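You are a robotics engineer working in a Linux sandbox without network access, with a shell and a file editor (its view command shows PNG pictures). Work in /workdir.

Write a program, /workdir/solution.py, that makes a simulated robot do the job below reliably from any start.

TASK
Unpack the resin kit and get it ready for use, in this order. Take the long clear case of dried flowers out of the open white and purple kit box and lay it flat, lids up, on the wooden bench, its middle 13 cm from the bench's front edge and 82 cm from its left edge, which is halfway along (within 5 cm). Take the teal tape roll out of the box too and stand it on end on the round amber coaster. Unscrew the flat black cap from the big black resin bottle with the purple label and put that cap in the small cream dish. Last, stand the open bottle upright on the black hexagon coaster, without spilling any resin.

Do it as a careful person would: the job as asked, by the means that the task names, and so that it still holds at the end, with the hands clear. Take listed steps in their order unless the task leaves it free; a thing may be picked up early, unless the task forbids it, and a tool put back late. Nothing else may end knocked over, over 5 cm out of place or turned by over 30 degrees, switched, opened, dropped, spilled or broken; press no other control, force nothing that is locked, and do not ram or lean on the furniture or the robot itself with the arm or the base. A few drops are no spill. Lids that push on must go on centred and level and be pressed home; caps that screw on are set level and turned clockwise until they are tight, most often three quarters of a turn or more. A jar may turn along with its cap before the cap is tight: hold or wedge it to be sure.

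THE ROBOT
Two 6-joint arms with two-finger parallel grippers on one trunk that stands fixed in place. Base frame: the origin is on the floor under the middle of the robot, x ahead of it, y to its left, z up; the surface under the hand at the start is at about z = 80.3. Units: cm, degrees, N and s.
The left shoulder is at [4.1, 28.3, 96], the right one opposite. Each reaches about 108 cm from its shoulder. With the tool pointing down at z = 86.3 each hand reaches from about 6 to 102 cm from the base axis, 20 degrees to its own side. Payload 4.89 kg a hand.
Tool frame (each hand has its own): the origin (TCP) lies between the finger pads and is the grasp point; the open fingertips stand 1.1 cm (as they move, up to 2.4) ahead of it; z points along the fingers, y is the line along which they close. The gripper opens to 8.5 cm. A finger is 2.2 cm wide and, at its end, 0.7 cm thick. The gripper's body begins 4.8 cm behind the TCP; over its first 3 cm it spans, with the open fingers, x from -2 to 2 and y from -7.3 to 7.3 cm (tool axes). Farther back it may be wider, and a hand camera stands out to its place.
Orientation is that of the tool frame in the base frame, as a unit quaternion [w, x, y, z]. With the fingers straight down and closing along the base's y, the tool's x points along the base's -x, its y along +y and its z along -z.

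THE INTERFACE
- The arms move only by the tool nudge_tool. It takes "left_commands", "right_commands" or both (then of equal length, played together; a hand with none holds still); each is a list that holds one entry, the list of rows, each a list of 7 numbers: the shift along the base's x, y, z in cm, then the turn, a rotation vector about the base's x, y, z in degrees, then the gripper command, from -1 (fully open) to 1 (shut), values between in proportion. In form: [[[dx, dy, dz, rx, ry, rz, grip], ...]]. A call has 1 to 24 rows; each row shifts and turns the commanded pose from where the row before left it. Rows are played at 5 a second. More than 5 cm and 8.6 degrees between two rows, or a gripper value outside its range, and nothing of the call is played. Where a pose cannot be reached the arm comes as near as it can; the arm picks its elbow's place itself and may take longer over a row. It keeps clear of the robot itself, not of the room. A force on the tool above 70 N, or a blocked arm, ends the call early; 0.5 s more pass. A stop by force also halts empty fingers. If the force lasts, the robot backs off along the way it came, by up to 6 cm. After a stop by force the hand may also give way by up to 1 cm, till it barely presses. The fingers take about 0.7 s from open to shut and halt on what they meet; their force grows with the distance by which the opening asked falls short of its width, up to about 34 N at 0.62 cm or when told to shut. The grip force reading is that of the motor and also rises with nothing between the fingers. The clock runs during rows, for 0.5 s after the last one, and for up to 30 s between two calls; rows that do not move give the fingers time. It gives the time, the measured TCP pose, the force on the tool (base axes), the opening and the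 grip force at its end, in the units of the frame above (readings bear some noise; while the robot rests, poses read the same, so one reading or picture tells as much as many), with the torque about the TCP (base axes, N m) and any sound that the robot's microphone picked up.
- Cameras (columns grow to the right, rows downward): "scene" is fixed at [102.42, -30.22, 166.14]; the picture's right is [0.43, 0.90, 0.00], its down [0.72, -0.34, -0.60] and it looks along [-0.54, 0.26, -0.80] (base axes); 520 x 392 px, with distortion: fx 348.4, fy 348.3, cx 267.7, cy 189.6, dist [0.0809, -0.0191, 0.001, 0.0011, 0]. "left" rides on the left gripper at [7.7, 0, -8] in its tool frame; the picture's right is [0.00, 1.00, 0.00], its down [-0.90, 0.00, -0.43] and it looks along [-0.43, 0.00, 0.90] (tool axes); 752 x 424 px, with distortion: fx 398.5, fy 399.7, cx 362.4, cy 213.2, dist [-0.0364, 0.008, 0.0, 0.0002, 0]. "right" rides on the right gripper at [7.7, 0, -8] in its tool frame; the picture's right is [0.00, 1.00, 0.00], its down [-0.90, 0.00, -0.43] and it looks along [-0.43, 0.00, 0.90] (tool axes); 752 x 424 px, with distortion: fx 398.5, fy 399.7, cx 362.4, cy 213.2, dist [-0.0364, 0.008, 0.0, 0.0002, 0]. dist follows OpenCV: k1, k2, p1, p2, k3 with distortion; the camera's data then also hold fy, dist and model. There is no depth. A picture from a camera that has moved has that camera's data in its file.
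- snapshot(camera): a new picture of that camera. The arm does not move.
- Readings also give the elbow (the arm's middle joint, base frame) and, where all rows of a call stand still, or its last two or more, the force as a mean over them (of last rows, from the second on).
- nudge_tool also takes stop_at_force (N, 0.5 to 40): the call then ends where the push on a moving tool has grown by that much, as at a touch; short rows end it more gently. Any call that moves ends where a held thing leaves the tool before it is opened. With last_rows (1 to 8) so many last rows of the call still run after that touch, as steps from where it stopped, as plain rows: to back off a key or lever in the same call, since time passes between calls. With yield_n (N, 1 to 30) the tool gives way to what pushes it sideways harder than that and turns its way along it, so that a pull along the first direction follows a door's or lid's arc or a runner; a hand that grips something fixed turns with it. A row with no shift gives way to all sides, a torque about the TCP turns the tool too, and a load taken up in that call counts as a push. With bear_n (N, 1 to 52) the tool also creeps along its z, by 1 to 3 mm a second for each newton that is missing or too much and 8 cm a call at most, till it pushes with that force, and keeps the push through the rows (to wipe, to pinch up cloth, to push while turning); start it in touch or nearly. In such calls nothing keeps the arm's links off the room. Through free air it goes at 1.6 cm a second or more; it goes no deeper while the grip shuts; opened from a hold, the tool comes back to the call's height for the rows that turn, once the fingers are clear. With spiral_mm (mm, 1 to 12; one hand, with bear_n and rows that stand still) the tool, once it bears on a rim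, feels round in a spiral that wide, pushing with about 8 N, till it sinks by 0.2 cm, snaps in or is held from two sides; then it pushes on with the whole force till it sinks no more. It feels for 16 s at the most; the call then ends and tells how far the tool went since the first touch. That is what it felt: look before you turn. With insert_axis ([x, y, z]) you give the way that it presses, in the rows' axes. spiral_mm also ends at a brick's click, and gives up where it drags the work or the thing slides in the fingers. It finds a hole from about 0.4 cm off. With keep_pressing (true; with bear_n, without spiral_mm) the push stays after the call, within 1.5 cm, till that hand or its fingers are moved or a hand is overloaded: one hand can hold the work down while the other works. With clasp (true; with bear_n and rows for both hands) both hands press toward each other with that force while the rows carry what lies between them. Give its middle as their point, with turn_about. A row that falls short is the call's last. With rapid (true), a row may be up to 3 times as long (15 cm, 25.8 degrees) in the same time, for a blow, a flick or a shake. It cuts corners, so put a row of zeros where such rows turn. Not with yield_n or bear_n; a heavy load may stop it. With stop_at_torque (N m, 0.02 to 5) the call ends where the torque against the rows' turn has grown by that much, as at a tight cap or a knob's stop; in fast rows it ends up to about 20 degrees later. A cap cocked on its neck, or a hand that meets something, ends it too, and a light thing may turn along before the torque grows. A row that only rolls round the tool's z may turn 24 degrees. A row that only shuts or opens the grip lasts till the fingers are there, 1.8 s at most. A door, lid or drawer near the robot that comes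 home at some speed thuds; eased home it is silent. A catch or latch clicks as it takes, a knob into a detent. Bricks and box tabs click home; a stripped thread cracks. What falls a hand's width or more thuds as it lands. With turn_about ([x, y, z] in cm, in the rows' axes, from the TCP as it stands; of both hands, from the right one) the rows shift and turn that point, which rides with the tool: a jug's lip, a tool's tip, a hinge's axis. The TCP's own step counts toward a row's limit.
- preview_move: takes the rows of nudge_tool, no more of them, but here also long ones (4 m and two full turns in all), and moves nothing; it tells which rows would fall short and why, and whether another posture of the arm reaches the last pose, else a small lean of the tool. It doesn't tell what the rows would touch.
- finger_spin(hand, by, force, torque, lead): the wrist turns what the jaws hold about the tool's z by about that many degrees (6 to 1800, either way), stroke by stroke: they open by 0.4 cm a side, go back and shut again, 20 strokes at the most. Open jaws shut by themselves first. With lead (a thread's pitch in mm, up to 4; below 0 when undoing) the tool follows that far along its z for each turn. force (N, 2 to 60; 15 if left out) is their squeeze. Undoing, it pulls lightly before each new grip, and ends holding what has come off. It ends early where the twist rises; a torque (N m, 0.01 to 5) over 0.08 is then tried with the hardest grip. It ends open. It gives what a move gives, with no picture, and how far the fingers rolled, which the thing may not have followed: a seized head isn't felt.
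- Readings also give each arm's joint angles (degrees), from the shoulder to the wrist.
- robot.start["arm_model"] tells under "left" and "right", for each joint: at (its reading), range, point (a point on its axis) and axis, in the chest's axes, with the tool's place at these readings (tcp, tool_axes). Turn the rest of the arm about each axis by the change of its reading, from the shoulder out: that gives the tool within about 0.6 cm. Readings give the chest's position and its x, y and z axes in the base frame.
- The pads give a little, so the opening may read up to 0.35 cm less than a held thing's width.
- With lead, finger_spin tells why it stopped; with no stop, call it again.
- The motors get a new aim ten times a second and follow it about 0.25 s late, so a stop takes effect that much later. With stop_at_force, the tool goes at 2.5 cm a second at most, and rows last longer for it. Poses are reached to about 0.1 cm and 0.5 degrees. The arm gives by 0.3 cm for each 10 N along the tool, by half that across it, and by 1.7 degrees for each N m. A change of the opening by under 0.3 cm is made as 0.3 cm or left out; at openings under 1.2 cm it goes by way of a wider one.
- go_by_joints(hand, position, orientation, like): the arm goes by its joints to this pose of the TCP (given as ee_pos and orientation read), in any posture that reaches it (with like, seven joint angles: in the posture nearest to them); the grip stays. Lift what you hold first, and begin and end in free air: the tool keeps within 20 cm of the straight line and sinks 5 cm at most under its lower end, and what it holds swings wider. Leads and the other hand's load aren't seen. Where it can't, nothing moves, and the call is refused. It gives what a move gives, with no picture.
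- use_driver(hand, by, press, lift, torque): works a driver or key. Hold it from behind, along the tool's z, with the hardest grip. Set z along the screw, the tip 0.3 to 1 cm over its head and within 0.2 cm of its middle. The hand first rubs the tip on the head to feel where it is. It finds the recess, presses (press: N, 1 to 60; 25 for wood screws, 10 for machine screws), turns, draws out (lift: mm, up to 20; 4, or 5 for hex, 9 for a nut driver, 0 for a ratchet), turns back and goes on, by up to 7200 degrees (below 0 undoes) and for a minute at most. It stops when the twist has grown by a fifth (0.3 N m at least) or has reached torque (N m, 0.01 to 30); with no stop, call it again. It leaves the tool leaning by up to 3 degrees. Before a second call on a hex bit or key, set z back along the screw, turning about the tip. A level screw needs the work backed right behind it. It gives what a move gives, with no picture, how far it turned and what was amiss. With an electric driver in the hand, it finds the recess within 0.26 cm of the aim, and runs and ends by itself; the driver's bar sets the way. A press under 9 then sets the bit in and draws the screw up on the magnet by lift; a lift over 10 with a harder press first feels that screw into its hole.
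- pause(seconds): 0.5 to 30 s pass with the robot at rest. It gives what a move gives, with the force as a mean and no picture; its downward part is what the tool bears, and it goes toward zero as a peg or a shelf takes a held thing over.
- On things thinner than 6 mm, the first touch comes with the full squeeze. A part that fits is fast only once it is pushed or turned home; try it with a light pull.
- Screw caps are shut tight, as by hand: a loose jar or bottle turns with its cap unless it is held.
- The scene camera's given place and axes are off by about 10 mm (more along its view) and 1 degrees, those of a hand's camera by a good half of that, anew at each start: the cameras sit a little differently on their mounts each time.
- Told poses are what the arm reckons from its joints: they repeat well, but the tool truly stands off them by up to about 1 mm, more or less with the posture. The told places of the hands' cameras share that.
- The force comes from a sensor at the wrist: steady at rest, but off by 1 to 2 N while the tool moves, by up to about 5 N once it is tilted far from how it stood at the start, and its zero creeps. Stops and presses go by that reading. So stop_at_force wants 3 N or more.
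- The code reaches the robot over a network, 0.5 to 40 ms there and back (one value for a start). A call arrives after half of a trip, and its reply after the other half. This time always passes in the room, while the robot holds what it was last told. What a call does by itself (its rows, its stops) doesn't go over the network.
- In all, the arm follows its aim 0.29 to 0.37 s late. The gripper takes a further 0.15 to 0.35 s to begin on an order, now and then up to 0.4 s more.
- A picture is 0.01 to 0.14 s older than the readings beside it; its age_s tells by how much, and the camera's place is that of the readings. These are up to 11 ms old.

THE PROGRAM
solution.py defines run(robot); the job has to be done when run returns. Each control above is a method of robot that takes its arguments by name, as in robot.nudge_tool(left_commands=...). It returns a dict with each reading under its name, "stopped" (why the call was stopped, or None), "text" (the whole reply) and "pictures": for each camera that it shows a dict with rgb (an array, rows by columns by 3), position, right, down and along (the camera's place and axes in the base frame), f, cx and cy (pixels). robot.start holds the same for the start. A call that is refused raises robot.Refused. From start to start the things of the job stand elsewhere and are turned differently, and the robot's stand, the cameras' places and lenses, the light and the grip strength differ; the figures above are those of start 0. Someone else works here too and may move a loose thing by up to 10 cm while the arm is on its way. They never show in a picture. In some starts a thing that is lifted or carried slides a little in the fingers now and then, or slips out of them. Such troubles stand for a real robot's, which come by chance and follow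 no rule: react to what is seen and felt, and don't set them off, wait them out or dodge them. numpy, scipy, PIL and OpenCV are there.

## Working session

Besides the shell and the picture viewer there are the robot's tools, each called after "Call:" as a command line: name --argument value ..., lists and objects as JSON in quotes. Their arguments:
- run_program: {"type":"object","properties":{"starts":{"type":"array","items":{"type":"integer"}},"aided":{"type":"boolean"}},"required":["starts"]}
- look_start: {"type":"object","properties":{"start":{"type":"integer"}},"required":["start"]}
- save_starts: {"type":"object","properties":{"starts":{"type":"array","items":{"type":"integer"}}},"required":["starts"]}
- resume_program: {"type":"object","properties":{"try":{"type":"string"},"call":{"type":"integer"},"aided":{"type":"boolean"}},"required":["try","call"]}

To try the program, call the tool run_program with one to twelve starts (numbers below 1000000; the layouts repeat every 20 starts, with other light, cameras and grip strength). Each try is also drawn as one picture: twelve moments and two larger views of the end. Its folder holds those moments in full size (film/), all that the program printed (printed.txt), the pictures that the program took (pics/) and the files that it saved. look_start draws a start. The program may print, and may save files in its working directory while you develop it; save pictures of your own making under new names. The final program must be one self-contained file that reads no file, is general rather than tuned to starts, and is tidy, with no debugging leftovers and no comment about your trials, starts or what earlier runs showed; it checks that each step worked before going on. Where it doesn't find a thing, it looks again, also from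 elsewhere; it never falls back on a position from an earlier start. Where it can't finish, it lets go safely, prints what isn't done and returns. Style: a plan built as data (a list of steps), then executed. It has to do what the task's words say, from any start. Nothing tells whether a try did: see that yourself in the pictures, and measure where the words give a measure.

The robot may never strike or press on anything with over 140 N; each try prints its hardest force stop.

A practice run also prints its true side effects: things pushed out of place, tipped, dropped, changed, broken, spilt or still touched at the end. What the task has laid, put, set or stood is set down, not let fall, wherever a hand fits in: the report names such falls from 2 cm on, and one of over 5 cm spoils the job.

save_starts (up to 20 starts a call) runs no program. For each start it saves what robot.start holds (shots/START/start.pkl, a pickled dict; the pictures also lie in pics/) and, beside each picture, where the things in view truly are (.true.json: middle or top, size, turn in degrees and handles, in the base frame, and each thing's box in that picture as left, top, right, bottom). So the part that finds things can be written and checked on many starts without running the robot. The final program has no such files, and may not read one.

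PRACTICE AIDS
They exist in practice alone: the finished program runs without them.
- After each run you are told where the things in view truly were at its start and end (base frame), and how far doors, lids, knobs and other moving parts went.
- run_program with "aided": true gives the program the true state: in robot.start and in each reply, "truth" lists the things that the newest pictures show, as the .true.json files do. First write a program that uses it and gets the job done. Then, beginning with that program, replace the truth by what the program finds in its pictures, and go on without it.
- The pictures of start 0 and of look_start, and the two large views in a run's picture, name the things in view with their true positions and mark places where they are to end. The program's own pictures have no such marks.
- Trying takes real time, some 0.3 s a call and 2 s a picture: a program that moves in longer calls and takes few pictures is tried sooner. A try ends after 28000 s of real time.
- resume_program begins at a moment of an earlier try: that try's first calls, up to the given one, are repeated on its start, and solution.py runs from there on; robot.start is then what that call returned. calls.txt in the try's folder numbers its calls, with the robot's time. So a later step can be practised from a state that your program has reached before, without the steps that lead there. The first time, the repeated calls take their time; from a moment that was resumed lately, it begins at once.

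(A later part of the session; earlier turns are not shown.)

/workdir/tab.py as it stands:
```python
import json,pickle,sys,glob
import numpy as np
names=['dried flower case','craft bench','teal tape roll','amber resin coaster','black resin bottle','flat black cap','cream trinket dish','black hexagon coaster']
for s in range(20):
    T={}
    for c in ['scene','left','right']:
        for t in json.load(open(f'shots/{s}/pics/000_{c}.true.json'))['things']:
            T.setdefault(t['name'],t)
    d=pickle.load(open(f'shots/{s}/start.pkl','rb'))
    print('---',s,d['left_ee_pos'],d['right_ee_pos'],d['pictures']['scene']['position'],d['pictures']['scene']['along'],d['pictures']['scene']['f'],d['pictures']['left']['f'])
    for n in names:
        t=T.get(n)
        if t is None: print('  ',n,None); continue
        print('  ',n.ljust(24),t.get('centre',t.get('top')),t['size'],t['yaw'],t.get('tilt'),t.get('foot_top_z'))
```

View /workdir/view/scene0.png

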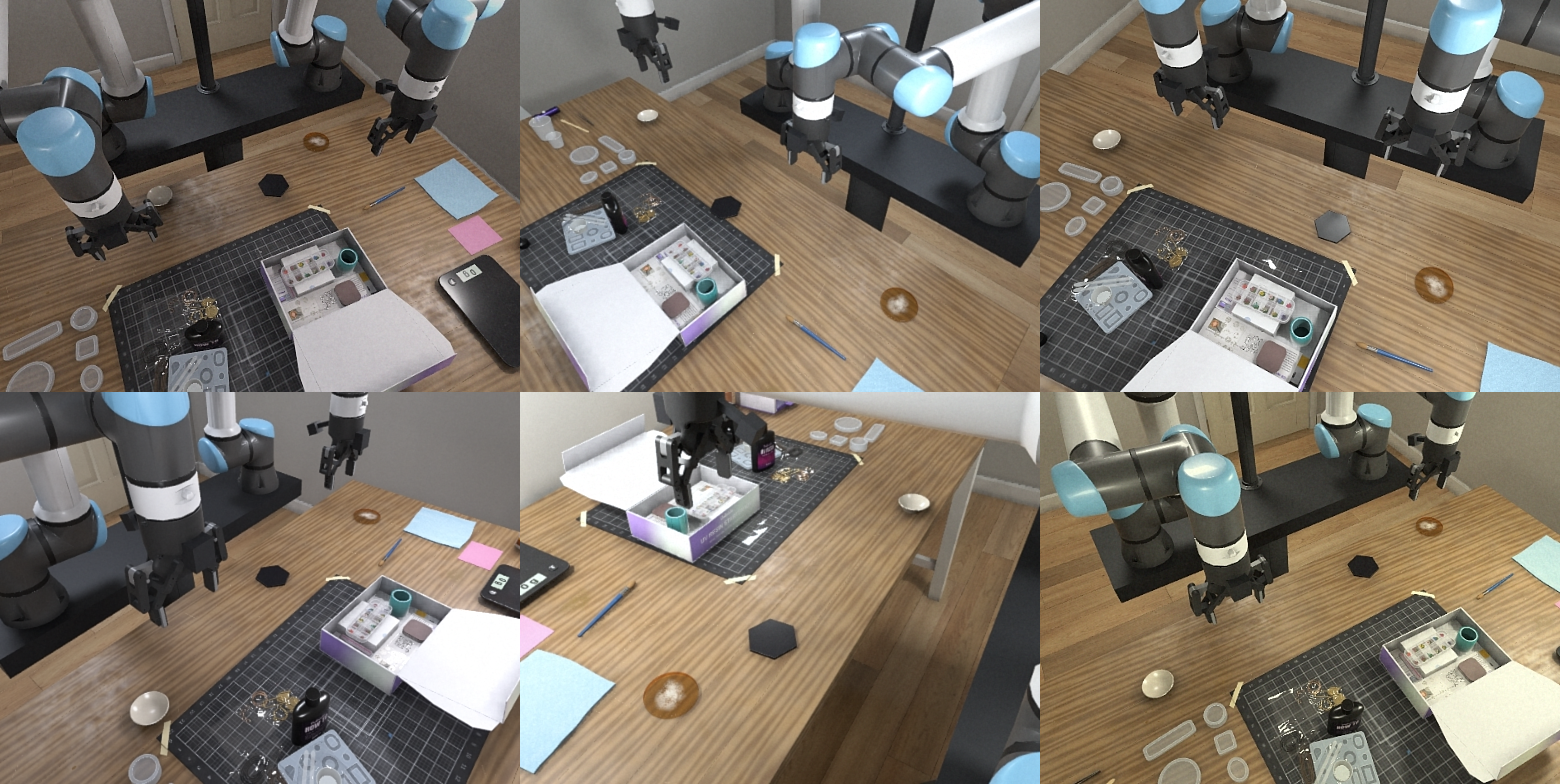

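View /workdir/view/scene1.png

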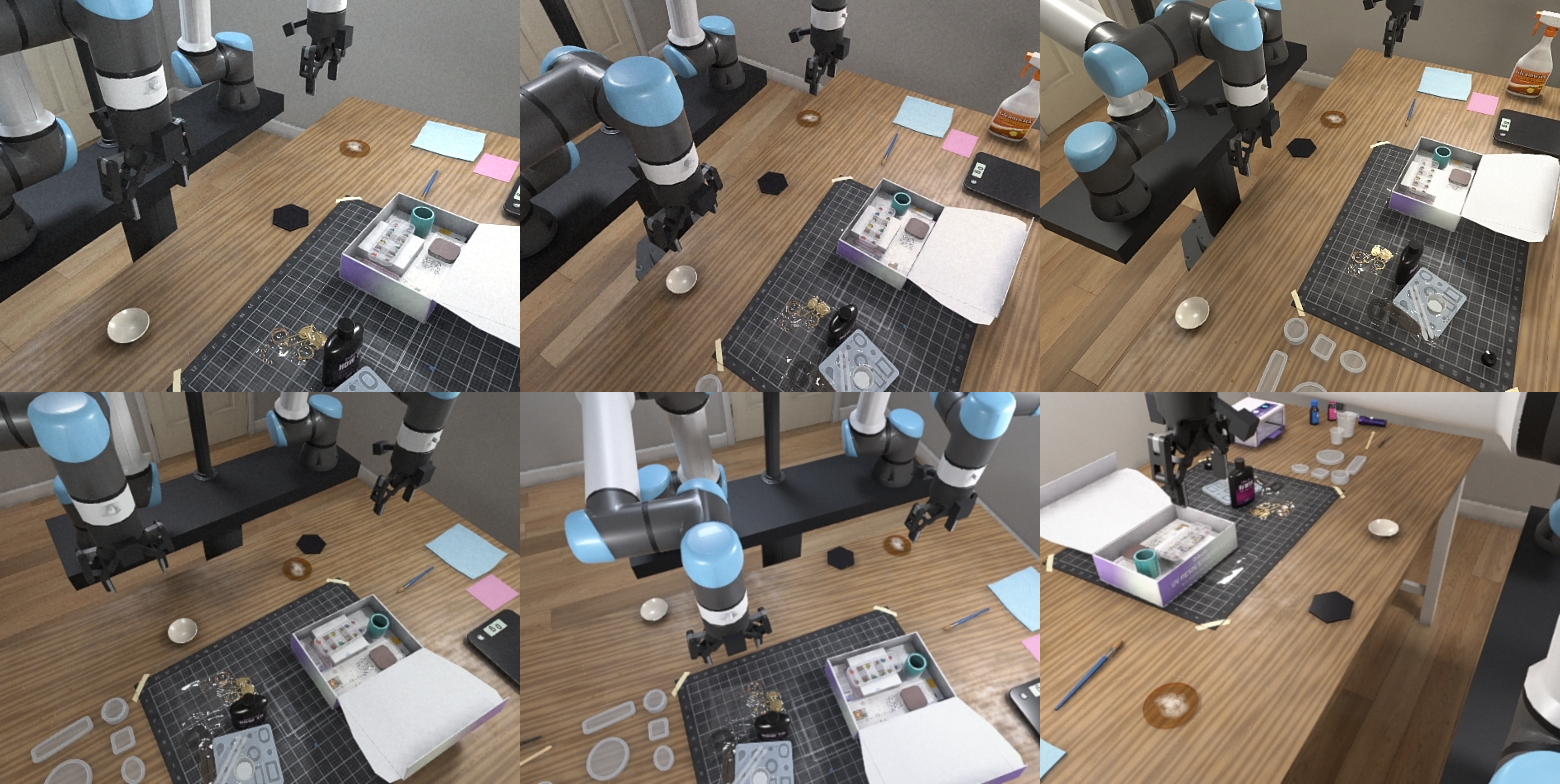

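View /workdir/view/scene2.png

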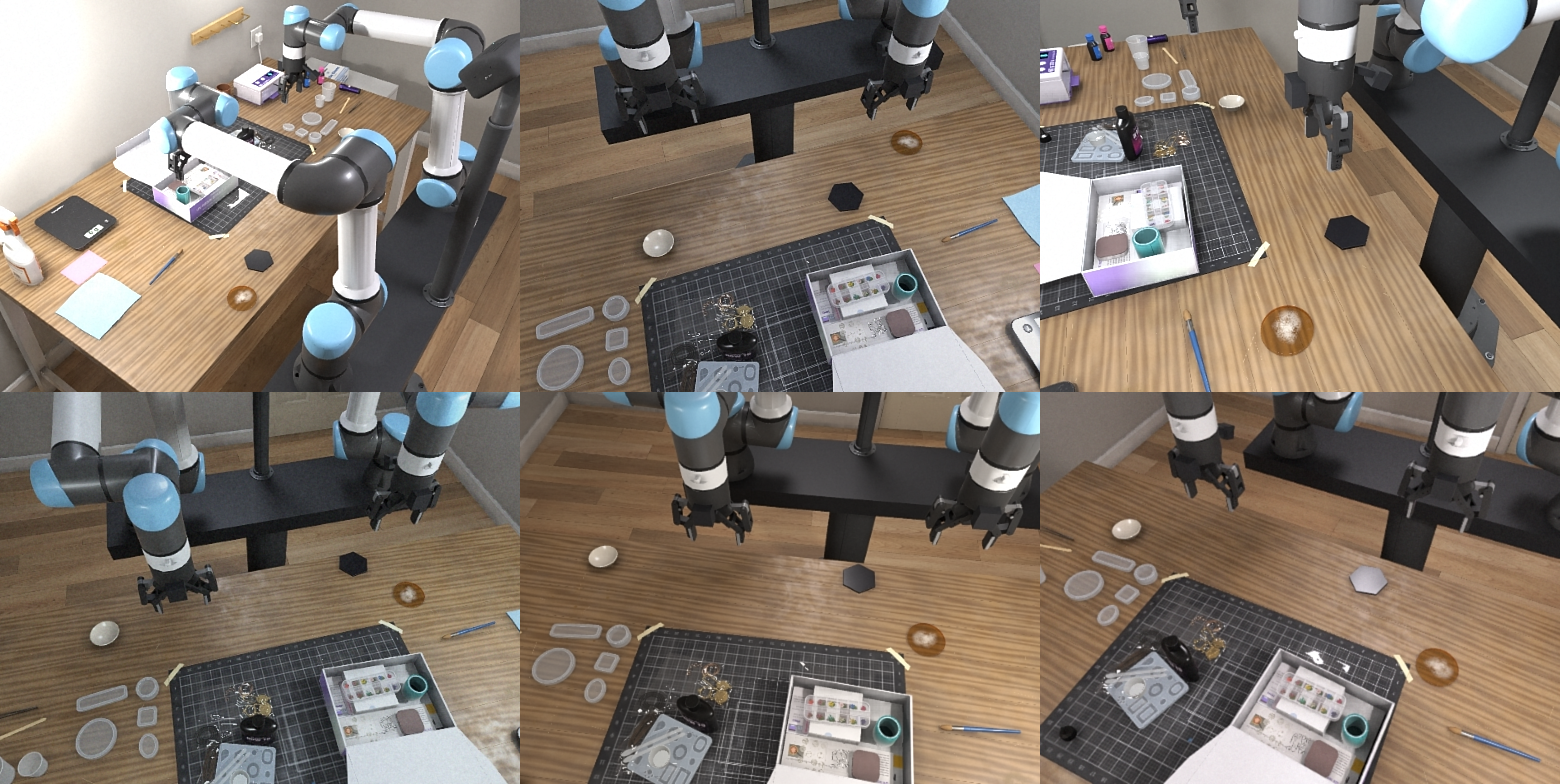

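```bash
cd /workdir; cat > base.py <<'E'
import numpy as np, cv2, pickle, time
from scipy.spatial.transform import Rotation as Rot

DOWN = np.array([[-1., 0, 0], [0, 1, 0], [0, 0, -1]])
def rot(axis, deg):
    return Rot.from_euler(axis, deg, degrees=True).as_matrix()
def down(yaw=0, pitch=0):
    return rot('z', yaw) @ rot('y', pitch) @ DOWN
class Rig:
    def __init__(s, robot):
        s.robot = robot; s.last = robot.start; s.grip = {'left': -1., 'right': -1.}; s.n=0
    def pose(s, h):
        w, x, y, z = s.last[h + '_orientation']
        return np.array(s.last[h + '_ee_pos'], float), Rot.from_quat([x, y, z, w]).as_matrix()
    def move(s, goals, step=4.0, turn=8.0, **kw):
        d = {}; n = 1
        for h, (p, R) in goals.items():
            p0, R0 = s.pose(h)
            dp = np.zeros(3) if p is None else np.array(p, float) - p0
            dr = np.zeros(3) if R is None else Rot.from_matrix(R @ R0.T).as_rotvec(degrees=True)
            d[h] = (dp, dr)
            n = max(n, int(np.ceil(np.linalg.norm(dp) / step)), int(np.ceil(np.linalg.norm(dr) / turn)))
        left = n
        while left > 0:
            k = min(24, left); left -= k
            cmd = {h + '_commands': [[[*map(float, dp / n), *map(float, dr / n), s.grip[h]]] * k] for h, (dp, dr) in d.items()}
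            s.last = s.robot.nudge_tool(**cmd, **kw)
            if s.last['stopped']:
                print('stopped', s.last['stopped']); break
        return s.last
    def snap(s, cam, tag=''):
        r = s.robot.snapshot(camera=cam)
        p = r['pictures'][cam]
        pickle.dump(dict(pic=p, pose=s.pose(cam) if cam!='scene' else None, truth=r.get('truth')), open(f'snap_{s.n:02d}_{cam}_{tag}.pkl', 'wb')); s.n+=1
        return r
    def view(s, target, dist, yaw=0, tilt=0):
        R = down(yaw, 25.5 - tilt)
        along = R @ np.array([-0.43, 0, 0.903])
        return np.array(target) - dist * along - R @ np.array([7.7, 0, -8]), R
E
cat base.py > solution.py; cat >> solution.py <<'E'
def run(robot):
    g = Rig(robot)
    T = {t['name']: t for t in robot.start['truth']} if isinstance(robot.start['truth'], list) else None
    print(type(robot.start['truth']), str(robot.start['truth'])[:500])
    c = np.array([74.6,-4.7,85.9]); b=np.array([78.2,-32,90.])
    t=time.time()
    r = g.move({'left': g.view(c+[2,2,0], 26, 0, 10), 'right': g.view(b+[0,-3,0], 24, 0, 10)})
    print(time.time()-t, r.keys(), r['pictures'].keys(), r['text'])
    r = g.snap('left'); print(r.keys(), r['text'])
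    g.snap('right')
    g.move({'right': g.view(b+[0,0,-3], 22, 0, 55)})
    g.snap('right')
    g.move({'right': ((55,-45,105), down())})
    g.move({'left': g.view(c+[0,0,0], 20, -90, 25)})
    g.snap('left')
    g.move({'left': g.view(c+[0,0,0], 22, -90, 50)})
    g.snap('left')
    g.move({'left': g.view(c+[0,0,0], 22, 0, 50)})
    g.snap('left')
    g.move({'left': g.view([45,25,80], 55, 0, 0), 'right': g.view([45,-40,80], 55, 0, 0)})
    print(g.last['text'])
    g.snap('left'); g.snap('right'); g.snap('scene')
E
```

```text
(no output)
```

Call:
run_program --starts '[0]' --aided true

```text
start 0: the program ran to its end; ended at 17 s after 16 calls; force stops 0; side effects: none; picture: runs/002_start0/film.png
truly, at the start (base frame, cm): dried flower case middle [74.6, -4.7, 85.9], turned -90.0 degrees; craft bench top [43.5, -20.0, 80.0], turned -90.0 degrees; teal tape roll middle [77.0, 5.0, 85.2], turned -90.0 degrees; amber resin coaster middle [34.7, 22.3, 80.3], turned -8.0 degrees; black resin bottle middle [78.2, -32.0, 86.0], turned -105.0 degrees; cream trinket dish middle [35.0, -31.0, 81.0], turned -178.0 degrees; black hexagon coaster middle [44.9, 1.2, 80.3], turned 59.0 degrees; flat black cap middle [78.2, -32.0, 91.4], turned -105.0 degrees; gold jump ring middle [66.2, -37.2, 80.4], turned -90.0 degrees; gold jump ring middle [65.8, -36.4, 80.4], turned 60.0 degrees; gold jump ring middle [65.9, -35.4, 80.4], turned 109.0 degrees; gold jump ring middle [67.1, -37.6, 80.4], turned -40.0 degrees; key ring middle [67.1, -33.0, 81.0], turned 50.0 degrees; large zip bag middle [68.5, -37.7, 80.5]; gold jump ring middle [68.0, -37.4, 80.4], turned 10.0 degrees; key ring middle [66.8, -32.6, 80.8], turned -20.0 degrees
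truly, at the end (base frame, cm): dried flower case middle [74.6, -4.7, 85.9], turned -90.0 degrees; craft bench top [43.5, -20.0, 80.0], turned -90.0 degrees; teal tape roll middle [77.0, 5.0, 85.2], turned -90.0 degrees; amber resin coaster middle [34.7, 22.3, 80.3], turned -8.0 degrees; black resin bottle middle [78.2, -32.0, 86.0], turned -105.0 degrees; cream trinket dish middle [35.0, -31.0, 81.0], turned -178.0 degrees; black hexagon coaster middle [44.9, 1.2, 80.3], turned 59.0 degrees; flat black cap middle [78.2, -32.0, 91.4], turned -105.0 degrees
truly, parts that move: purple sprig lid turns from 0 (shut) to 100 (open) degrees: -0 at the start, -0 to -0 on the way, -0 at the end; yellow sprig lid turns from 0 (shut) to 100 (open) degrees: -0 at the start, -0 to -0 on the way, -0 at the end; pink blossom lid turns from 0 (shut) to 100 (open) degrees: -0 at the start, -0 to -0 on the way, -0 at the end; blue blossom lid turns from 0 (shut) to 100 (open) degrees: -0 at the start, -0 to -0 on the way, -0 at the end; cream sprig lid turns from 0 (shut) to 100 (open) degrees: -0 at the start, -0 to -0 on the way, -0 at the end; white blossom lid turns from 0 (shut) to 100 (open) degrees: -0 at the start, -0 to -0 on the way, -0 at the end; teal sprig lid turns from 0 (shut) to 100 (open) degrees: -0 at the start, -0 to -0 on the way, -0 at the end; yellow blossom lid turns from 0 (shut) to 100 (open) degrees: -0 at the start, -0 to -0 on the way, -0 at the end
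.6, 8.6, 0.7], 'yaw': -8.0, 'tilt': 0, 'foot_top_z': [80.0, 80
1.659553050994873 dict_keys(['stopped', 'text', 'time_s', 'left_ee_pos', 'left_orientation', 'left_wrist_force', 'left_torque', 'left_width', 'left_grip_force', 'left_joint angles', 'left_elbow', 'left hand out of reach, approached as far as the arm can', 'right_ee_pos', 'right_orientation', 'right_wrist_force', 'right_torque', 'right_width', 'right_grip_force', 'right_joint angles', 'right_elbow', "left joints allow a turn about the tool's z of", "right joints allow a turn about the tool's z of", 'chest position', 'chest axes', 'truth', 'pictures']) dict_keys([]) time_s: 2.2
left_ee_pos: [75.59, 0.33, 102.5]
left_orientation: [-0.114, 0.001, 0.993, 0.0]
left_wrist_force: [-0.1, 0.2, -0.3]
left_torque: [-0.03, 0.01, 0.02]
left_width: 8.52
left_grip_force: 0.1
left_joint angles: [20.0, 65.6, 0.0, 2.4, 55.7, 85.5, 19.5]
left_elbow: [42.09, 28.11, 113.5]
left hand out of reach, approached as far as the arm can: row 7 (row 7: joint 3 at its end (1 is at the shoulder); short by 3.6 cm and 2.0 degrees)
right_ee_pos: [79.4, -34.93, 103.88]
right_orientation: [-0.135, -0.001, 0.991, -0.001]
right_wrist_force: [-0.4, -0.3, 0.3]
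right_torque: [0.02, -0.04, 0.0]
right_width: 8.52
right_grip_force: 0.1
right_joint angles: [-4.5, 45.7, 0.0, 38.1, 68.4, 91.3, -4.5]
right_elbow: [36.39, -43.71, 125.72]
left joints allow a turn about the tool's z of: [190.0, -150.0]
right joints allow a turn about the tool's z of: [180.0, -170.0]
chest position: [0.02, 0.0, 96.01]
chest axes: [[1.0, 0.0, -0.0001], [0.0, 1.0, -0.0001], [0.0001, 0.0001, 1.0]]
dict_keys(['stopped', 'text', 'taken', 'truth', 'pictures']) taken
time_s: 16.6
left_ee_pos: [48.43, 24.93, 124.41]
left_orientation: [-0.218, 0.0, 0.976, 0.001]
left_wrist_force: [0.3, -0.1, 0.6]
left_torque: [0.01, 0.01, -0.02]
left_width: 8.52
left_grip_force: 0.0
left_joint angles: [4.0, 10.4, 0.0, 60.6, 45.9, 88.4, 3.6]
left_elbow: [13.6, 40.81, 137.8]
right_ee_pos: [48.5, -40.05, 124.42]
right_orientation: [-0.22, 0.002, 0.976, -0.004]
right_wrist_force: [0.4, -1.0, -0.9]
right_torque: [0.09, 0.16, -0.05]
right_width: 8.52
right_grip_force: 0.1
right_joint angles: [-12.4, 6.6, 0.0, 65.2, 47.0, 95.6, -10.9]
right_elbow: [10.9, -42.39, 138.19]
left joints allow a turn about the tool's z of: [170.0, -170.0]
right joints allow a turn about the tool's z of: [180.0, -160.0]
chest position: [0.01, -0.01, 96.01]
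chest axes: [[1.0, 0.0, 0.0], [0.0, 1.0, 0.0], [0.0, 0.0, 1.0]]
```

```bash
cd /workdir; ls runs/* runs/002_start0/pics; cat runs/002_start0/calls.txt | cut -c1-200; cat runs/002_start0/printed.txt | head -3 | cut -c1-600
```

```text
runs/002_start0:
calls.txt
film
film.png
pics
printed.txt
snap_00_left_.pkl
snap_01_right_.pkl
snap_02_right_.pkl
snap_03_left_.pkl
snap_04_left_.pkl
snap_05_left_.pkl
snap_06_left_.pkl
snap_07_right_.pkl
snap_08_scene_.pkl
solution.py

runs/002_start0/pics:
000_left.json
000_left.png
000_right.json
000_right.png
000_scene.json
000_scene.png
002_left.json
002_left.png
003_right.json
003_right.png
005_right.json
005_right.png
009_left.json
009_left.png
011_left.json
011_left.png
014_left.json
014_left.png
016_left.json
016_left.png
017_right.json
017_right.png
018_scene.json
018_scene.png
1 2.2 s nudge_tool
2 2.2 s snapshot
3 2.2 s snapshot
4 4.1 s nudge_tool
5 4.1 s snapshot
6 6.0 s nudge_tool
7 9.0 s nudge_tool
8 9.0 s snapshot
9 10.5 s nudge_tool
10 10.5 s snapshot
11 13.6 s nudge_tool
12 13.6 s snapshot
13 16.6 s nudge_tool
14 16.6 s snapshot
15 16.7 s snapshot
16 16.7 s snapshot
<class 'list'> [{'name': 'dried flower case', 'centre': [74.6, -4.7, 85.9], 'size': [13.0, 5.0, 1.0], 'yaw': -90.0, 'tilt': 0, 'foot_top_z': [85.3, 86.4]}, {'name': 'craft bench', 'top': [43.5, -20.0, 80.0], 'size': [152.0, 23.0], 'yaw': -90.0}, {'name': 'teal tape roll', 'centre': [77.0, 5.0, 85.2], 'size': [4.5, 4.5, 4.8], 'yaw': -90.0, 'tilt': 0, 'foot_top_z': [82.8, 87.6]}, {'name': 'amber resin coaster', 'centre': [34.7, 22.3, 80.3], 'size': [8.6, 8.6, 0.7], 'yaw': -8.0, 'tilt': 0, 'foot_top_z': [80.0, 80
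1.659553050994873 dict_keys(['stopped', 'text', 'time_s', 'left_ee_pos', 'left_orientation', 'left_wrist_force', 'left_torque', 'left_width', 'left_grip_force', 'left_joint angles', 'left_elbow', 'left hand out of reach, approached as far as the arm can', 'right_ee_pos', 'right_orientation', 'right_wrist_force', 'right_torque', 'right_width', 'right_grip_force', 'right_joint angles', 'right_elbow', "left joints allow a turn about the tool's z of", "right joints allow a turn about the tool's z of", 'chest position', 'chest axes', 'truth', 'pictures']) dict_keys([]) time_s: 2.2
left_ee_pos: [75.59, 0.33, 102.5]
```

```bash
cd /workdir; cat > m.py <<'E'
import sys,cv2,numpy as np
# m.py out ncols scale files...
out,nc,sc=sys.argv[1],int(sys.argv[2]),float(sys.argv[3])
ims=[cv2.imread(f) for f in sys.argv[4:]]
H=max(i.shape[0] for i in ims);W=max(i.shape[1] for i in ims)
ims=[cv2.copyMakeBorder(i,0,H-i.shape[0],0,W-i.shape[1],0) for i in ims]
while len(ims)%nc: ims.append(np.zeros_like(ims[0]))
M=np.vstack([np.hstack(ims[i:i+nc]) for i in range(0,len(ims),nc)])
if sc!=1: M=cv2.resize(M,None,fx=sc,fy=sc,interpolation=cv2.INTER_AREA if sc<1 else cv2.INTER_CUBIC)
cv2.imwrite(out,M)
E
P=runs/002_start0/pics; python3 m.py view/a.png 2 1 $P/002_left.png $P/003_right.png $P/005_right.png $P/009_left.png;  python3 m.py view/b.png 2 1 $P/011_left.png $P/014_left.png $P/016_left.png $P/017_right.png
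```

```text
(no output)
```

View /workdir/view/a.png

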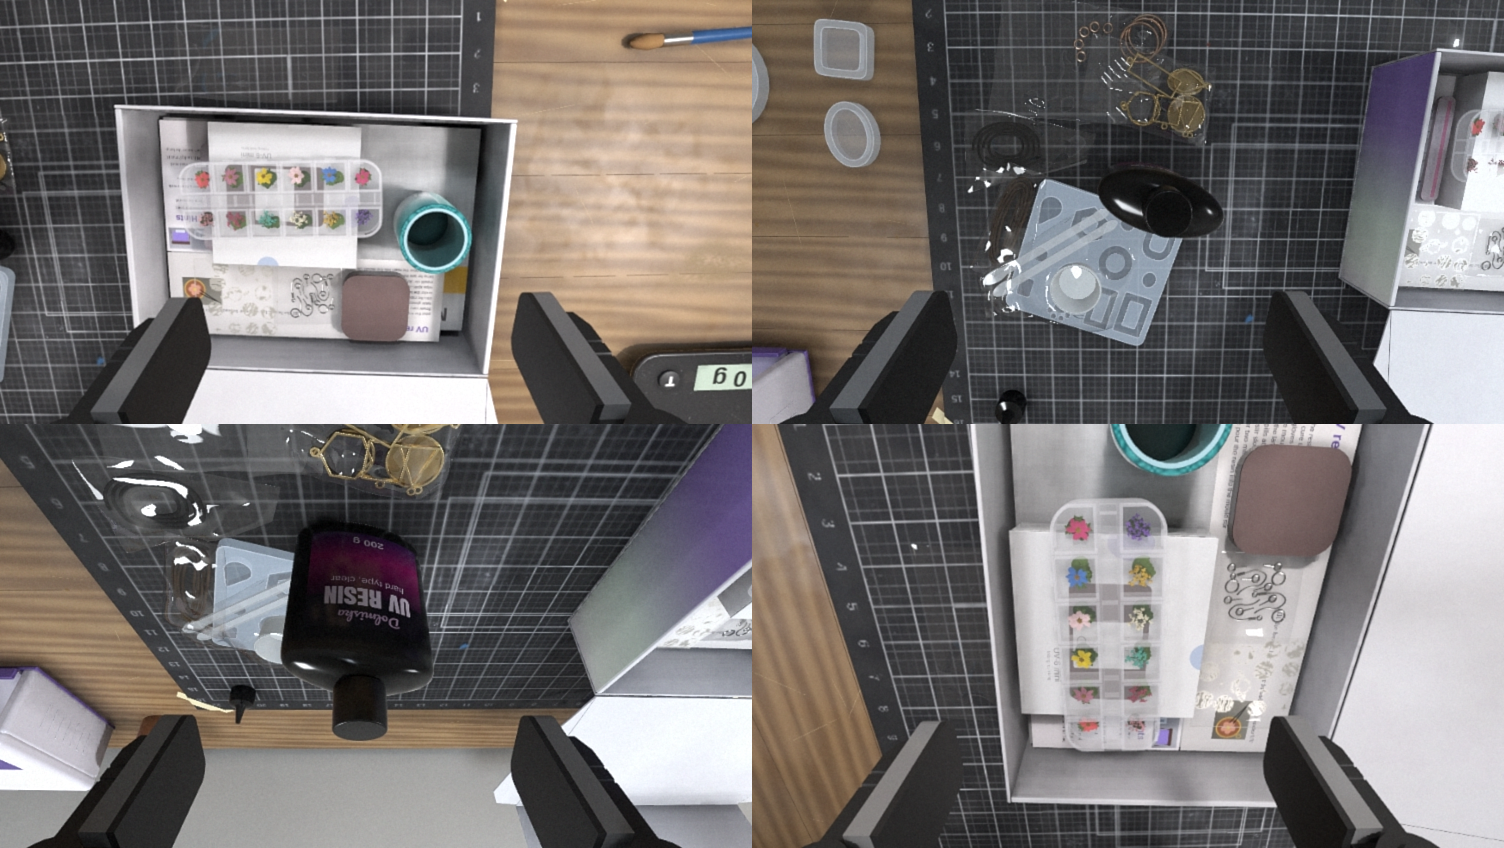

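View /workdir/view/b.png

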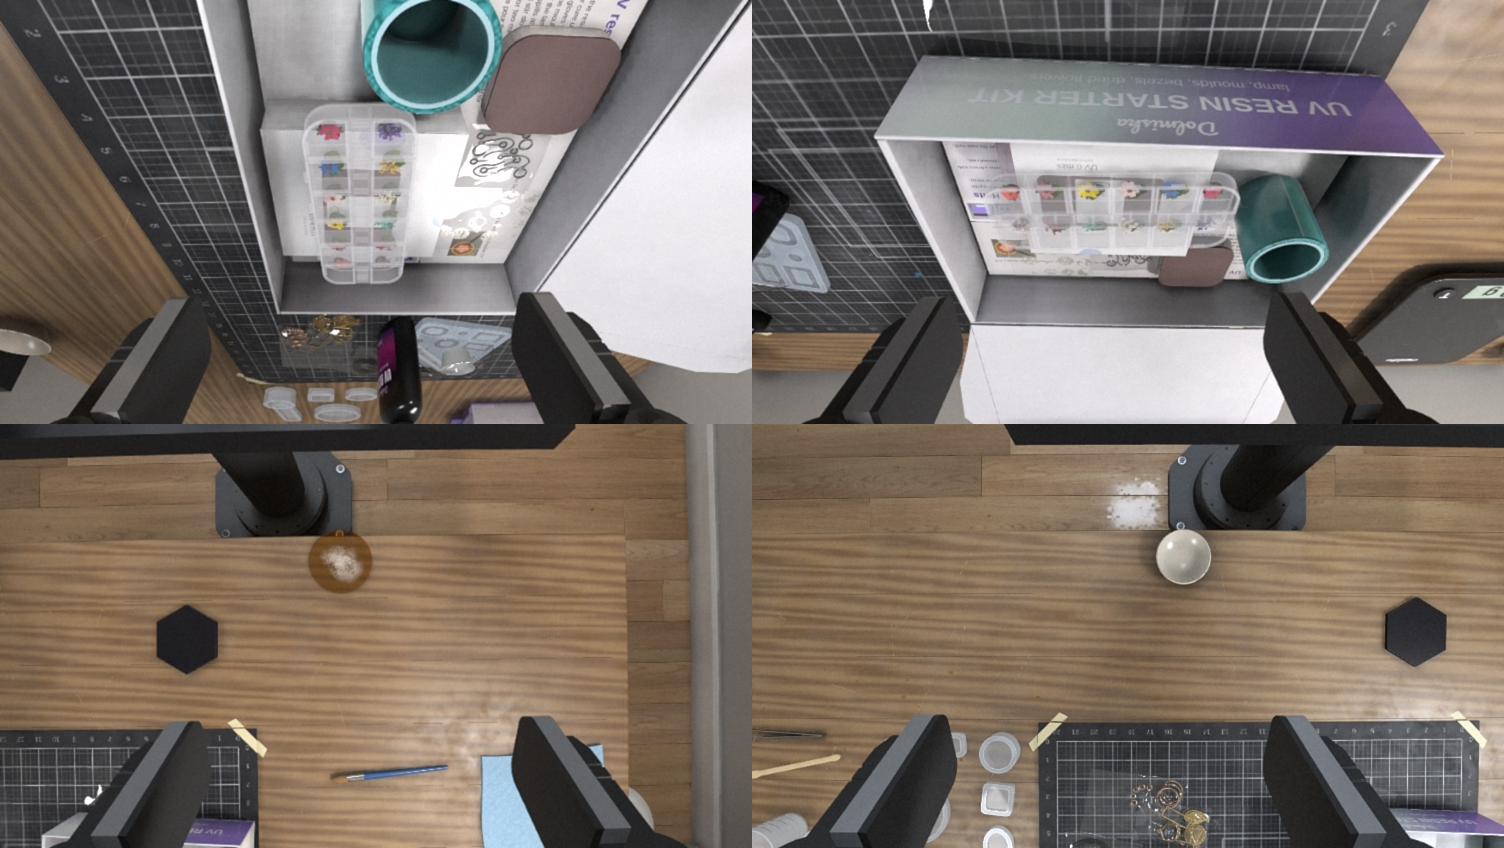

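```bash
cd /workdir
cat > kin.py <<'E'
import numpy as np, pickle
from scipy.spatial.transform import Rotation as Rot
from scipy.optimize import least_squares
from base import *
S=pickle.load(open('/workdir/shots/0/start.pkl','rb'))
IDX=[0,1,3,4,5,6]
def fk(h,q,pts=False):
    m=S['arm_model'][h]; R=np.eye(3); t=np.array([0,0,96.]); P=[]
    for k,i in enumerate(IDX):
        a=np.array(m['axis'][i]); p=np.array(m['point'][i])
        P.append(R@p+t)
        Q=Rot.from_rotvec(a/np.linalg.norm(a)*np.radians(q[k]-m['at'][i])).as_matrix()
        t=R@(p-Q@p)+t; R=R@Q
    out=(R@np.array(m['tcp'])+t, R@np.array(m['tool_axes']).T)
    return (out,P) if pts else out
def ik(h,p,R,q0=None):
    m=S['arm_model'][h]
    q0=np.array(m['at'])[IDX] if q0 is None else q0
    lo,hi=np.array(m['range'])[IDX].T
    def f(q):
        a,B=fk(h,q); return np.r_[a-p,Rot.from_matrix(B@R.T).as_rotvec()*30]
    r=least_squares(f,np.clip(q0,lo+1e-3,hi-1e-3),bounds=(lo,hi))
    return r.x,np.linalg.norm(r.fun)
if __name__=='__main__':
    print(fk('left',[20.0, 65.6, 2.4, 55.7, 85.5, 19.5])[0])
    for dx in (5,10):
      for dy in (0,5,10):
        c=np.array([74.6+dx,-4.7+dy,87.5]); t=np.array([77.+dx,5+dy,86.5])
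        s=''
        for h,yaw in (('left',-90),('right',90)):
            for up in (0,5,9):
                q,e=ik(h,c+[0,0,up],down(yaw)); s+=f' {h[0]}case+{up}: el{q[2]:.0f} e{e:.1f};'
        for up in (0,7,10):
            q,e=ik('left',t+[0,0,up],down(-90)); s+=f' tape+{up}: el{q[2]:.0f} e{e:.1f};'
        print(dx,dy,s)
        b=np.array([78.2+dx,-32+dy,88.5])
        print('   bottle',[ (up,ik('right',b+[0,0,up],down(75))[0].round(0)[2]) for up in (0,7,12)])
E
python3 kin.py; ls runs/002_start0/film
```

```text
[ 75.64713715   0.36856949 102.54177974]
5 0  lcase+0: el36 e0.0; lcase+5: el30 e0.0; lcase+9: el23 e0.0; rcase+0: el53 e0.0; rcase+5: el49 e0.0; rcase+9: el45 e0.0; tape+0: el47 e0.0; tape+7: el41 e0.0; tape+10: el37 e0.0;
   bottle [(0, np.float64(65.0)), (7, np.float64(60.0)), (12, np.float64(55.0))]
5 5  lcase+0: el46 e0.0; lcase+5: el42 e0.0; lcase+9: el37 e0.0; rcase+0: el45 e0.0; rcase+5: el40 e0.0; rcase+9: el35 e0.0; tape+0: el54 e0.0; tape+7: el48 e0.0; tape+10: el45 e0.0;
   bottle [(0, np.float64(63.0)), (7, np.float64(58.0)), (12, np.float64(52.0))]
5 10  lcase+0: el54 e0.0; lcase+5: el50 e0.0; lcase+9: el46 e0.0; rcase+0: el34 e0.0; rcase+5: el28 e0.0; rcase+9: el21 e0.0; tape+0: el59 e0.0; tape+7: el54 e0.0; tape+10: el51 e0.0;
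   bottle [(0, np.float64(60.0)), (7, np.float64(55.0)), (12, np.float64(49.0))]
10 0  lcase+0: el2 e0.2; lcase+5: el2 e1.0; lcase+9: el2 e1.8; rcase+0: el37 e0.0; rcase+5: el31 e0.0; rcase+9: el24 e0.0; tape+0: el27 e0.0; tape+7: el15 e0.0; tape+10: el2 e0.1;
   bottle [(0, np.float64(51.0)), (7, np.float64(45.0)), (12, np.float64(38.0))]
10 5  lcase+0: el27 e0.0; lcase+5: el18 e0.0; lcase+9: el2 e0.1; rcase+0: el25 e0.0; rcase+5: el16 e0.0; rcase+9: el2 e0.3; tape+0: el37 e0.0; tape+7: el29 e0.0; tape+10: el24 e0.0;
   bottle [(0, np.float64(49.0)), (7, np.float64(42.0)), (12, np.float64(35.0))]
10 10  lcase+0: el38 e0.0; lcase+5: el32 e0.0; lcase+9: el26 e0.0; rcase+0: el2 e0.4; rcase+5: el2 e1.3; rcase+9: el2 e2.1; tape+0: el44 e0.0; tape+7: el37 e0.0; tape+10: el33 e0.0;
   bottle [(0, np.float64(45.0)), (7, np.float64(38.0)), (12, np.float64(30.0))]
00_0s.png
01_0s.png
02_6s.png
03_6s.png
04_6s.png
05_14s.png
06_14s.png
07_17s.png
08_17s.png
09_17s.png
10_17s.png
11_17s.png
```

```bash
cd /workdir; cat > tri.py <<'E'
import numpy as np,pickle,cv2,glob
from scipy.spatial.transform import Rotation as Rot
F=sorted(glob.glob('runs/002_start0/snap_*pkl'))
V=[pickle.load(open(f,'rb')) for f in F]
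for f,v in zip(F,V):
    if v['pose'] is None: continue
    p,R=v['pose']; c=v['pic']
    Rc=np.array([c['right'],c['down'],c['along']]).T
    print(f[-18:],(R.T@(c['position']-p)).round(2),(R.T@Rc).round(4).T.tolist(),c['age_s'])
def ray(c,uv):
    K=np.array([[c['f'],0,c['cx']],[0,c['fy'],c['cy']],[0,0,1]])
    n=cv2.undistortPoints(np.array([[uv]],float),K,np.array(c['dist']))[0,0]
    d=n[0]*c['right']+n[1]*c['down']+c['along']; return c['position'],d/np.linalg.norm(d)
def tri(obs):
    A=0;b=0
    for i,uv in obs:
        o,d=ray(V[i]['pic'],uv); M=np.eye(3)-np.outer(d,d); A=A+M;b=b+M@o
    return np.linalg.solve(A,b).round(1)
print('front right top',tri([(0,(115,105)),(5,(876-752,137)),(3,(1007-752,800-424))]))
print('front left top',tri([(0,(517,120)),(5,(1443-752,157))]))
print('back left top',tri([(0,(488,376)),(5,(1284-752,328))]))
print('back right top',tri([(4,(512,315)),(5,(972-752,324))]))
E
python3 tri.py
```

```text
/snap_00_left_.pkl [ 7.68  0.08 -7.98] [[-0.0002, 1.0, 0.0011], [-0.9033, 0.0004, -0.429], [-0.429, -0.001, 0.9033]] 0.026
snap_01_right_.pkl [ 7.74 -0.01 -8.01] [[-0.0015, 1.0, 0.0002], [-0.9026, -0.0012, -0.4305], [-0.4305, -0.0008, 0.9026]] 0.045
snap_02_right_.pkl [ 7.7  -0.05 -8.05] [[-0.0, 1.0, 0.0006], [-0.903, 0.0003, -0.4295], [-0.4295, -0.0005, 0.903]] 0.023
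/snap_03_left_.pkl [ 7.73 -0.02 -8.01] [[-0.0016, 1.0, -0.0005], [-0.9027, -0.0016, -0.4302], [-0.4302, -0.0003, 0.9027]] 0.047
/snap_04_left_.pkl [ 7.77  0.   -7.99] [[-0.0009, 1.0, 0.001], [-0.9021, -0.0003, -0.4315], [-0.4314, -0.0014, 0.9022]] 0.048
/snap_05_left_.pkl [ 7.68  0.05 -7.97] [[-0.0012, 1.0, 0.0015], [-0.9028, -0.0004, -0.43], [-0.43, -0.0018, 0.9028]] 0.024
/snap_06_left_.pkl [ 7.68  0.04 -8.  ] [[-0.0017, 1.0, 0.0007], [-0.9031, -0.0013, -0.4295], [-0.4295, -0.0013, 0.9031]] 0.057
snap_07_right_.pkl [ 7.73  0.   -8.01] [[-0.0025, 1.0, -0.001], [-0.9028, -0.0026, -0.4301], [-0.4301, -0.0001, 0.9028]] 0.053
front right top [ 68.4 -14.7  87.1]
front left top [69.5 10.  86.8]
back left top [87.4  9.  86.8]
back right top [ 85.6 -15.2  87.3]
```

```bash
cd /workdir
cat > aided1.py <<'E'
import numpy as np, cv2, pickle, time
from scipy.spatial.transform import Rotation as Rot

DOWN = np.array([[-1., 0, 0], [0, 1, 0], [0, 0, -1]])
def rot(axis, deg):
    return Rot.from_euler(axis, deg, degrees=True).as_matrix()
def down(yaw=0, pitch=0):
    return rot('z', yaw) @ rot('y', pitch) @ DOWN
def tip(w):
    return 1.1 + 5.715 * (np.sqrt(1 - (w / 11.43 - 0.096) ** 2) - 0.762)
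def wrap(a, c=0, per=180):
    return (a - c + per / 2) % per - per / 2 + c
class Rig:
    def __init__(s, robot):
        s.robot = robot; s.last = robot.start; s.grip = {'left': -1., 'right': -1.}; s.n=0; s.T={}
        s.note(robot.start)
    def note(s, r):
        for t in r.get('truth', []):
            o = s.T.get(t['name'])
            s.T[t['name']] = t
    def pose(s, h):
        w, x, y, z = s.last[h + '_orientation']
        return np.array(s.last[h + '_ee_pos'], float), Rot.from_quat([x, y, z, w]).as_matrix()
    def log(s, tag, h):
        r = s.last
        print(f"{r['time_s']:6.1f} {tag:12s} {h} p={r[h+'_ee_pos']} F={r[h+'_wrist_force']} T={r[h+'_torque']} w={r[h+'_width']} gf={r[h+'_grip_force']}", r['stopped'] or '', [f'{k}: {v}' for k, v in r.items() if 'reach' in k or 'sound' in k or 'heard' in k] or '')
    def move(s, h, p=None, R=None, step=4.0, turn=8.0, tag='move', **kw):
        p0, R0 = s.pose(h)
        dp = np.zeros(3) if p is None else np.array(p, float) - p0
        dr = np.zeros(3) if R is None else Rot.from_matrix(R @ R0.T).as_rotvec(degrees=True)
        n = max(1, int(np.ceil(np.linalg.norm(dp) / step)), int(np.ceil(np.linalg.norm(dr) / turn)))
        left = n
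        while left > 0:
            k = min(24, left); left -= k
            s.last = s.robot.nudge_tool(**{h + '_commands': [[[*map(float, dp / n), *map(float, dr / n), s.grip[h]]] * k]}, **kw)
            s.note(s.last)
            if s.last['stopped']: break
        s.log(tag, h)
        return s.last
    def jaws(s, h, w):
        s.grip[h] = float(np.clip(1 - 2 * w / 8.5, -1, 1))
        s.last = s.robot.nudge_tool(**{h + '_commands': [[[0, 0, 0, 0, 0, 0, s.grip[h]]] * 3]})
        s.log('jaws', h)
    def snap(s, cam, tag=''):
        r = s.robot.snapshot(camera=cam); s.note(r)
        p = r['pictures'][cam]
        pickle.dump(dict(pic=p, pose=s.pose(cam) if cam!='scene' else None, truth=r.get('truth')), open(f'snap_{s.n:02d}_{cam}_{tag}.pkl', 'wb')); s.n+=1
        return r
    def c(s, n): return np.array(s.T[n].get('centre', s.T[n].get('top')))
    def show(s, n): print('      TRUE', n, s.T[n]['centre'], s.T[n]['yaw'], s.T[n]['tilt'])

HOME = {'left': (50, 35, 105), 'right': (50, -42, 105)}
def run(robot):
    g = Rig(robot)
    Z = np.array([0, 0, 1.])
    for h in HOME: g.move(h, HOME[h], down())
    g.snap('left'); g.snap('right')
    # case
    N='dried flower case'; c = g.c(N)
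    goal = c + [43.5 - 74.6, -15.3, 0]
    h = 'left' if c[1] > 0 else 'right'
    R = down(wrap(g.T[N]['yaw'], -90 if h == 'left' else 90))
    z = 85.3 + 0.15 + tip(5)
    g.jaws(h, 6.8)
    g.move(h, (c[0] - 4, c[1], 97), R); g.snap(h, 'case'); g.show(N); c = g.c(N)
    g.move(h, (c[0], c[1], 90), R)
    g.move(h, (c[0], c[1], z), R, step=0.5, stop_at_force=4); g.snap(h, 'atcase')
    g.jaws(h, 0)
    g.move(h, (c[0], c[1], z + 3), step=1); g.show(N)
    g.move(h, (c[0]-12, c[1], z + 3), step=2); g.snap(h, 'heldcase'); g.show(N)
    g.move(h, (goal[0], goal[1], 85), step=2); g.show(N)
    g.move(h, (goal[0], goal[1], 81.5), step=0.3, stop_at_force=4); g.show(N)
    g.jaws(h, 6.5)
    g.move(h, g.pose(h)[0] + 12 * Z); g.snap(h, 'laid'); g.show(N)
    g.move(h, HOME[h], down())
    # tape
    h = 'left'; N = 'teal tape roll'; c = g.c(N); R = down(-90)
    g.jaws(h, 6.8)
    g.move(h, (c[0] - 5, c[1]+1, 98), R); g.snap(h, 'tape'); g.show(N); c = g.c(N)
    g.move(h, (c[0], c[1], 90.5), R)
    g.move(h, (c[0], c[1], 86.5), R, step=0.7, stop_at_force=4)
    g.jaws(h, 0)
    g.move(h, (c[0], c[1], 92), step=1); g.show(N)
    g.move(h, (c[0]-12, c[1], 92), step=2); g.snap(h, 'heldtape'); g.show(N)
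    a = g.c('amber resin coaster')
    g.move(h, (a[0], a[1]-3, 89), step=2); g.snap(h, 'amber'); a = g.c('amber resin coaster'); g.show('amber resin coaster')
    g.move(h, (a[0], a[1], 86), step=2)
    g.move(h, (a[0], a[1], 83.5), step=0.3, stop_at_force=4); g.show(N)
    g.jaws(h, 6.5)
    g.move(h, g.pose(h)[0] + 12 * Z); g.snap(h, 'stood'); g.show(N)
    g.move(h, HOME[h], down())
    # bottle
    h = 'right'; N = 'black resin bottle'; c = g.c(N); R = down(wrap(g.T[N]['yaw'], 90))
    hx = g.c('black hexagon coaster')
    S = goal + [8, 6, 0]
    if np.linalg.norm((S - hx)[:2]) < 10: S = goal + [8, -8, 0]
    g.jaws(h, 6.5)
    g.move(h, (c[0]-3, c[1], 103), R); g.snap(h, 'bottle'); g.show(N); c = g.c(N)
    g.move(h, (c[0], c[1], 96), R)
    g.move(h, (c[0], c[1], 88.8), R, step=0.7, stop_at_force=4); g.snap(h, 'atbottle')
    g.jaws(h, 0)
    g.move(h, (c[0], c[1], 91), step=0.7); g.show(N)
    g.move(h, (S[0], S[1], 91), down(80), step=2); g.show(N)
    g.move(h, (S[0], S[1], 87.5), step=0.3, stop_at_force=4); g.show(N)
    g.jaws(h, 6.5)
    g.move(h, g.pose(h)[0] + 14 * Z); g.snap(h, 'setbottle'); g.show(N)
    c = g.c(N); psi = wrap(g.T[N]['yaw'], -100)
    RL = down(psi, -45); u = np.array([np.cos(np.radians(psi)), np.sin(np.radians(psi)), 0])
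    pl = np.array([c[0], c[1], 85.0]) - 1.3 * u
    g.jaws('left', 6.5)
    g.move('left', pl - 14 * RL[:, 2], RL); g.snap('left', 'prehold')
    g.move('left', pl, RL, step=1, stop_at_force=5)
    g.jaws('left', 0); g.show(N); g.snap('scene'); g.snap('right','held')
    C = 'flat black cap'; c = g.c(C); g.show(C)
    R = down(psi + 180)
    g.jaws(h, 4.5)
    g.move(h, (c[0], c[1], 97), R)
    g.move(h, (c[0], c[1], 90.2 + tip(2.8)), R, step=0.7, stop_at_force=4); g.snap(h, 'atcap')
    g.jaws(h, 0)
    for k in range(3):
        g.last = robot.finger_spin(hand=h, by=-720, force=30, lead=-3); g.note(g.last); g.log('spin', h); g.log('spin', 'left'); g.show(C); g.show(N)
        print([l for l in g.last['text'].split('\n') if not l.startswith(('left_', 'right_', 'chest'))])
        if g.last['right_width'] < 2.95: break
    g.grip[h] = 1
    g.move(h, g.pose(h)[0] + 3 * Z, step=0.5, stop_at_force=8); g.show(C); g.snap(h, 'heldcap')
    d = g.c('cream trinket dish')
    g.move(h, g.pose(h)[0] + 8 * u, step=2)
    g.move(h, (d[0], d[1], 90), down(0), step=2); g.snap(h, 'dish'); d = g.c('cream trinket dish'); g.show('cream trinket dish')
    g.move(h, (d[0], d[1], 85), step=2)
    g.move(h, (d[0], d[1], 81.5), step=0.3, stop_at_force=4); g.show(C)
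    g.jaws(h, 3.6)
    g.move(h, g.pose(h)[0] + 14 * Z); g.snap(h, 'indish'); g.show(C)
    g.jaws('left', 6.5)
    g.move('left', pl - 14 * RL[:, 2], RL, step=2); g.show(N)
    g.move('left', HOME['left'], down())
    c = g.c(N); R = down(wrap(g.T[N]['yaw'], 90))
    g.jaws(h, 6.5)
    g.move(h, g.pose(h)[0] + 6 * Z)
    g.move(h, (c[0], c[1], 103), R); g.snap(h, 'open'); g.show(N); c = g.c(N)
    g.move(h, (c[0], c[1], 95), R)
    g.move(h, (c[0], c[1], 88), R, step=0.7, stop_at_force=4)
    g.jaws(h, 0)
    g.move(h, (c[0], c[1], 89.8), step=0.7); g.show(N); g.snap(h, 'heldopen')
    hx = g.c('black hexagon coaster')
    g.move(h, (hx[0], hx[1], 89.8), step=1.5); g.show(N)
    g.move(h, (hx[0], hx[1], 87.5), step=0.3, stop_at_force=4); g.show(N)
    g.jaws(h, 6.5)
    g.move(h, g.pose(h)[0] + 14 * Z); g.snap(h, 'done'); g.show(N)
    g.move(h, HOME[h], down())
E
cp aided1.py solution.py
```

```text
(no output)
```

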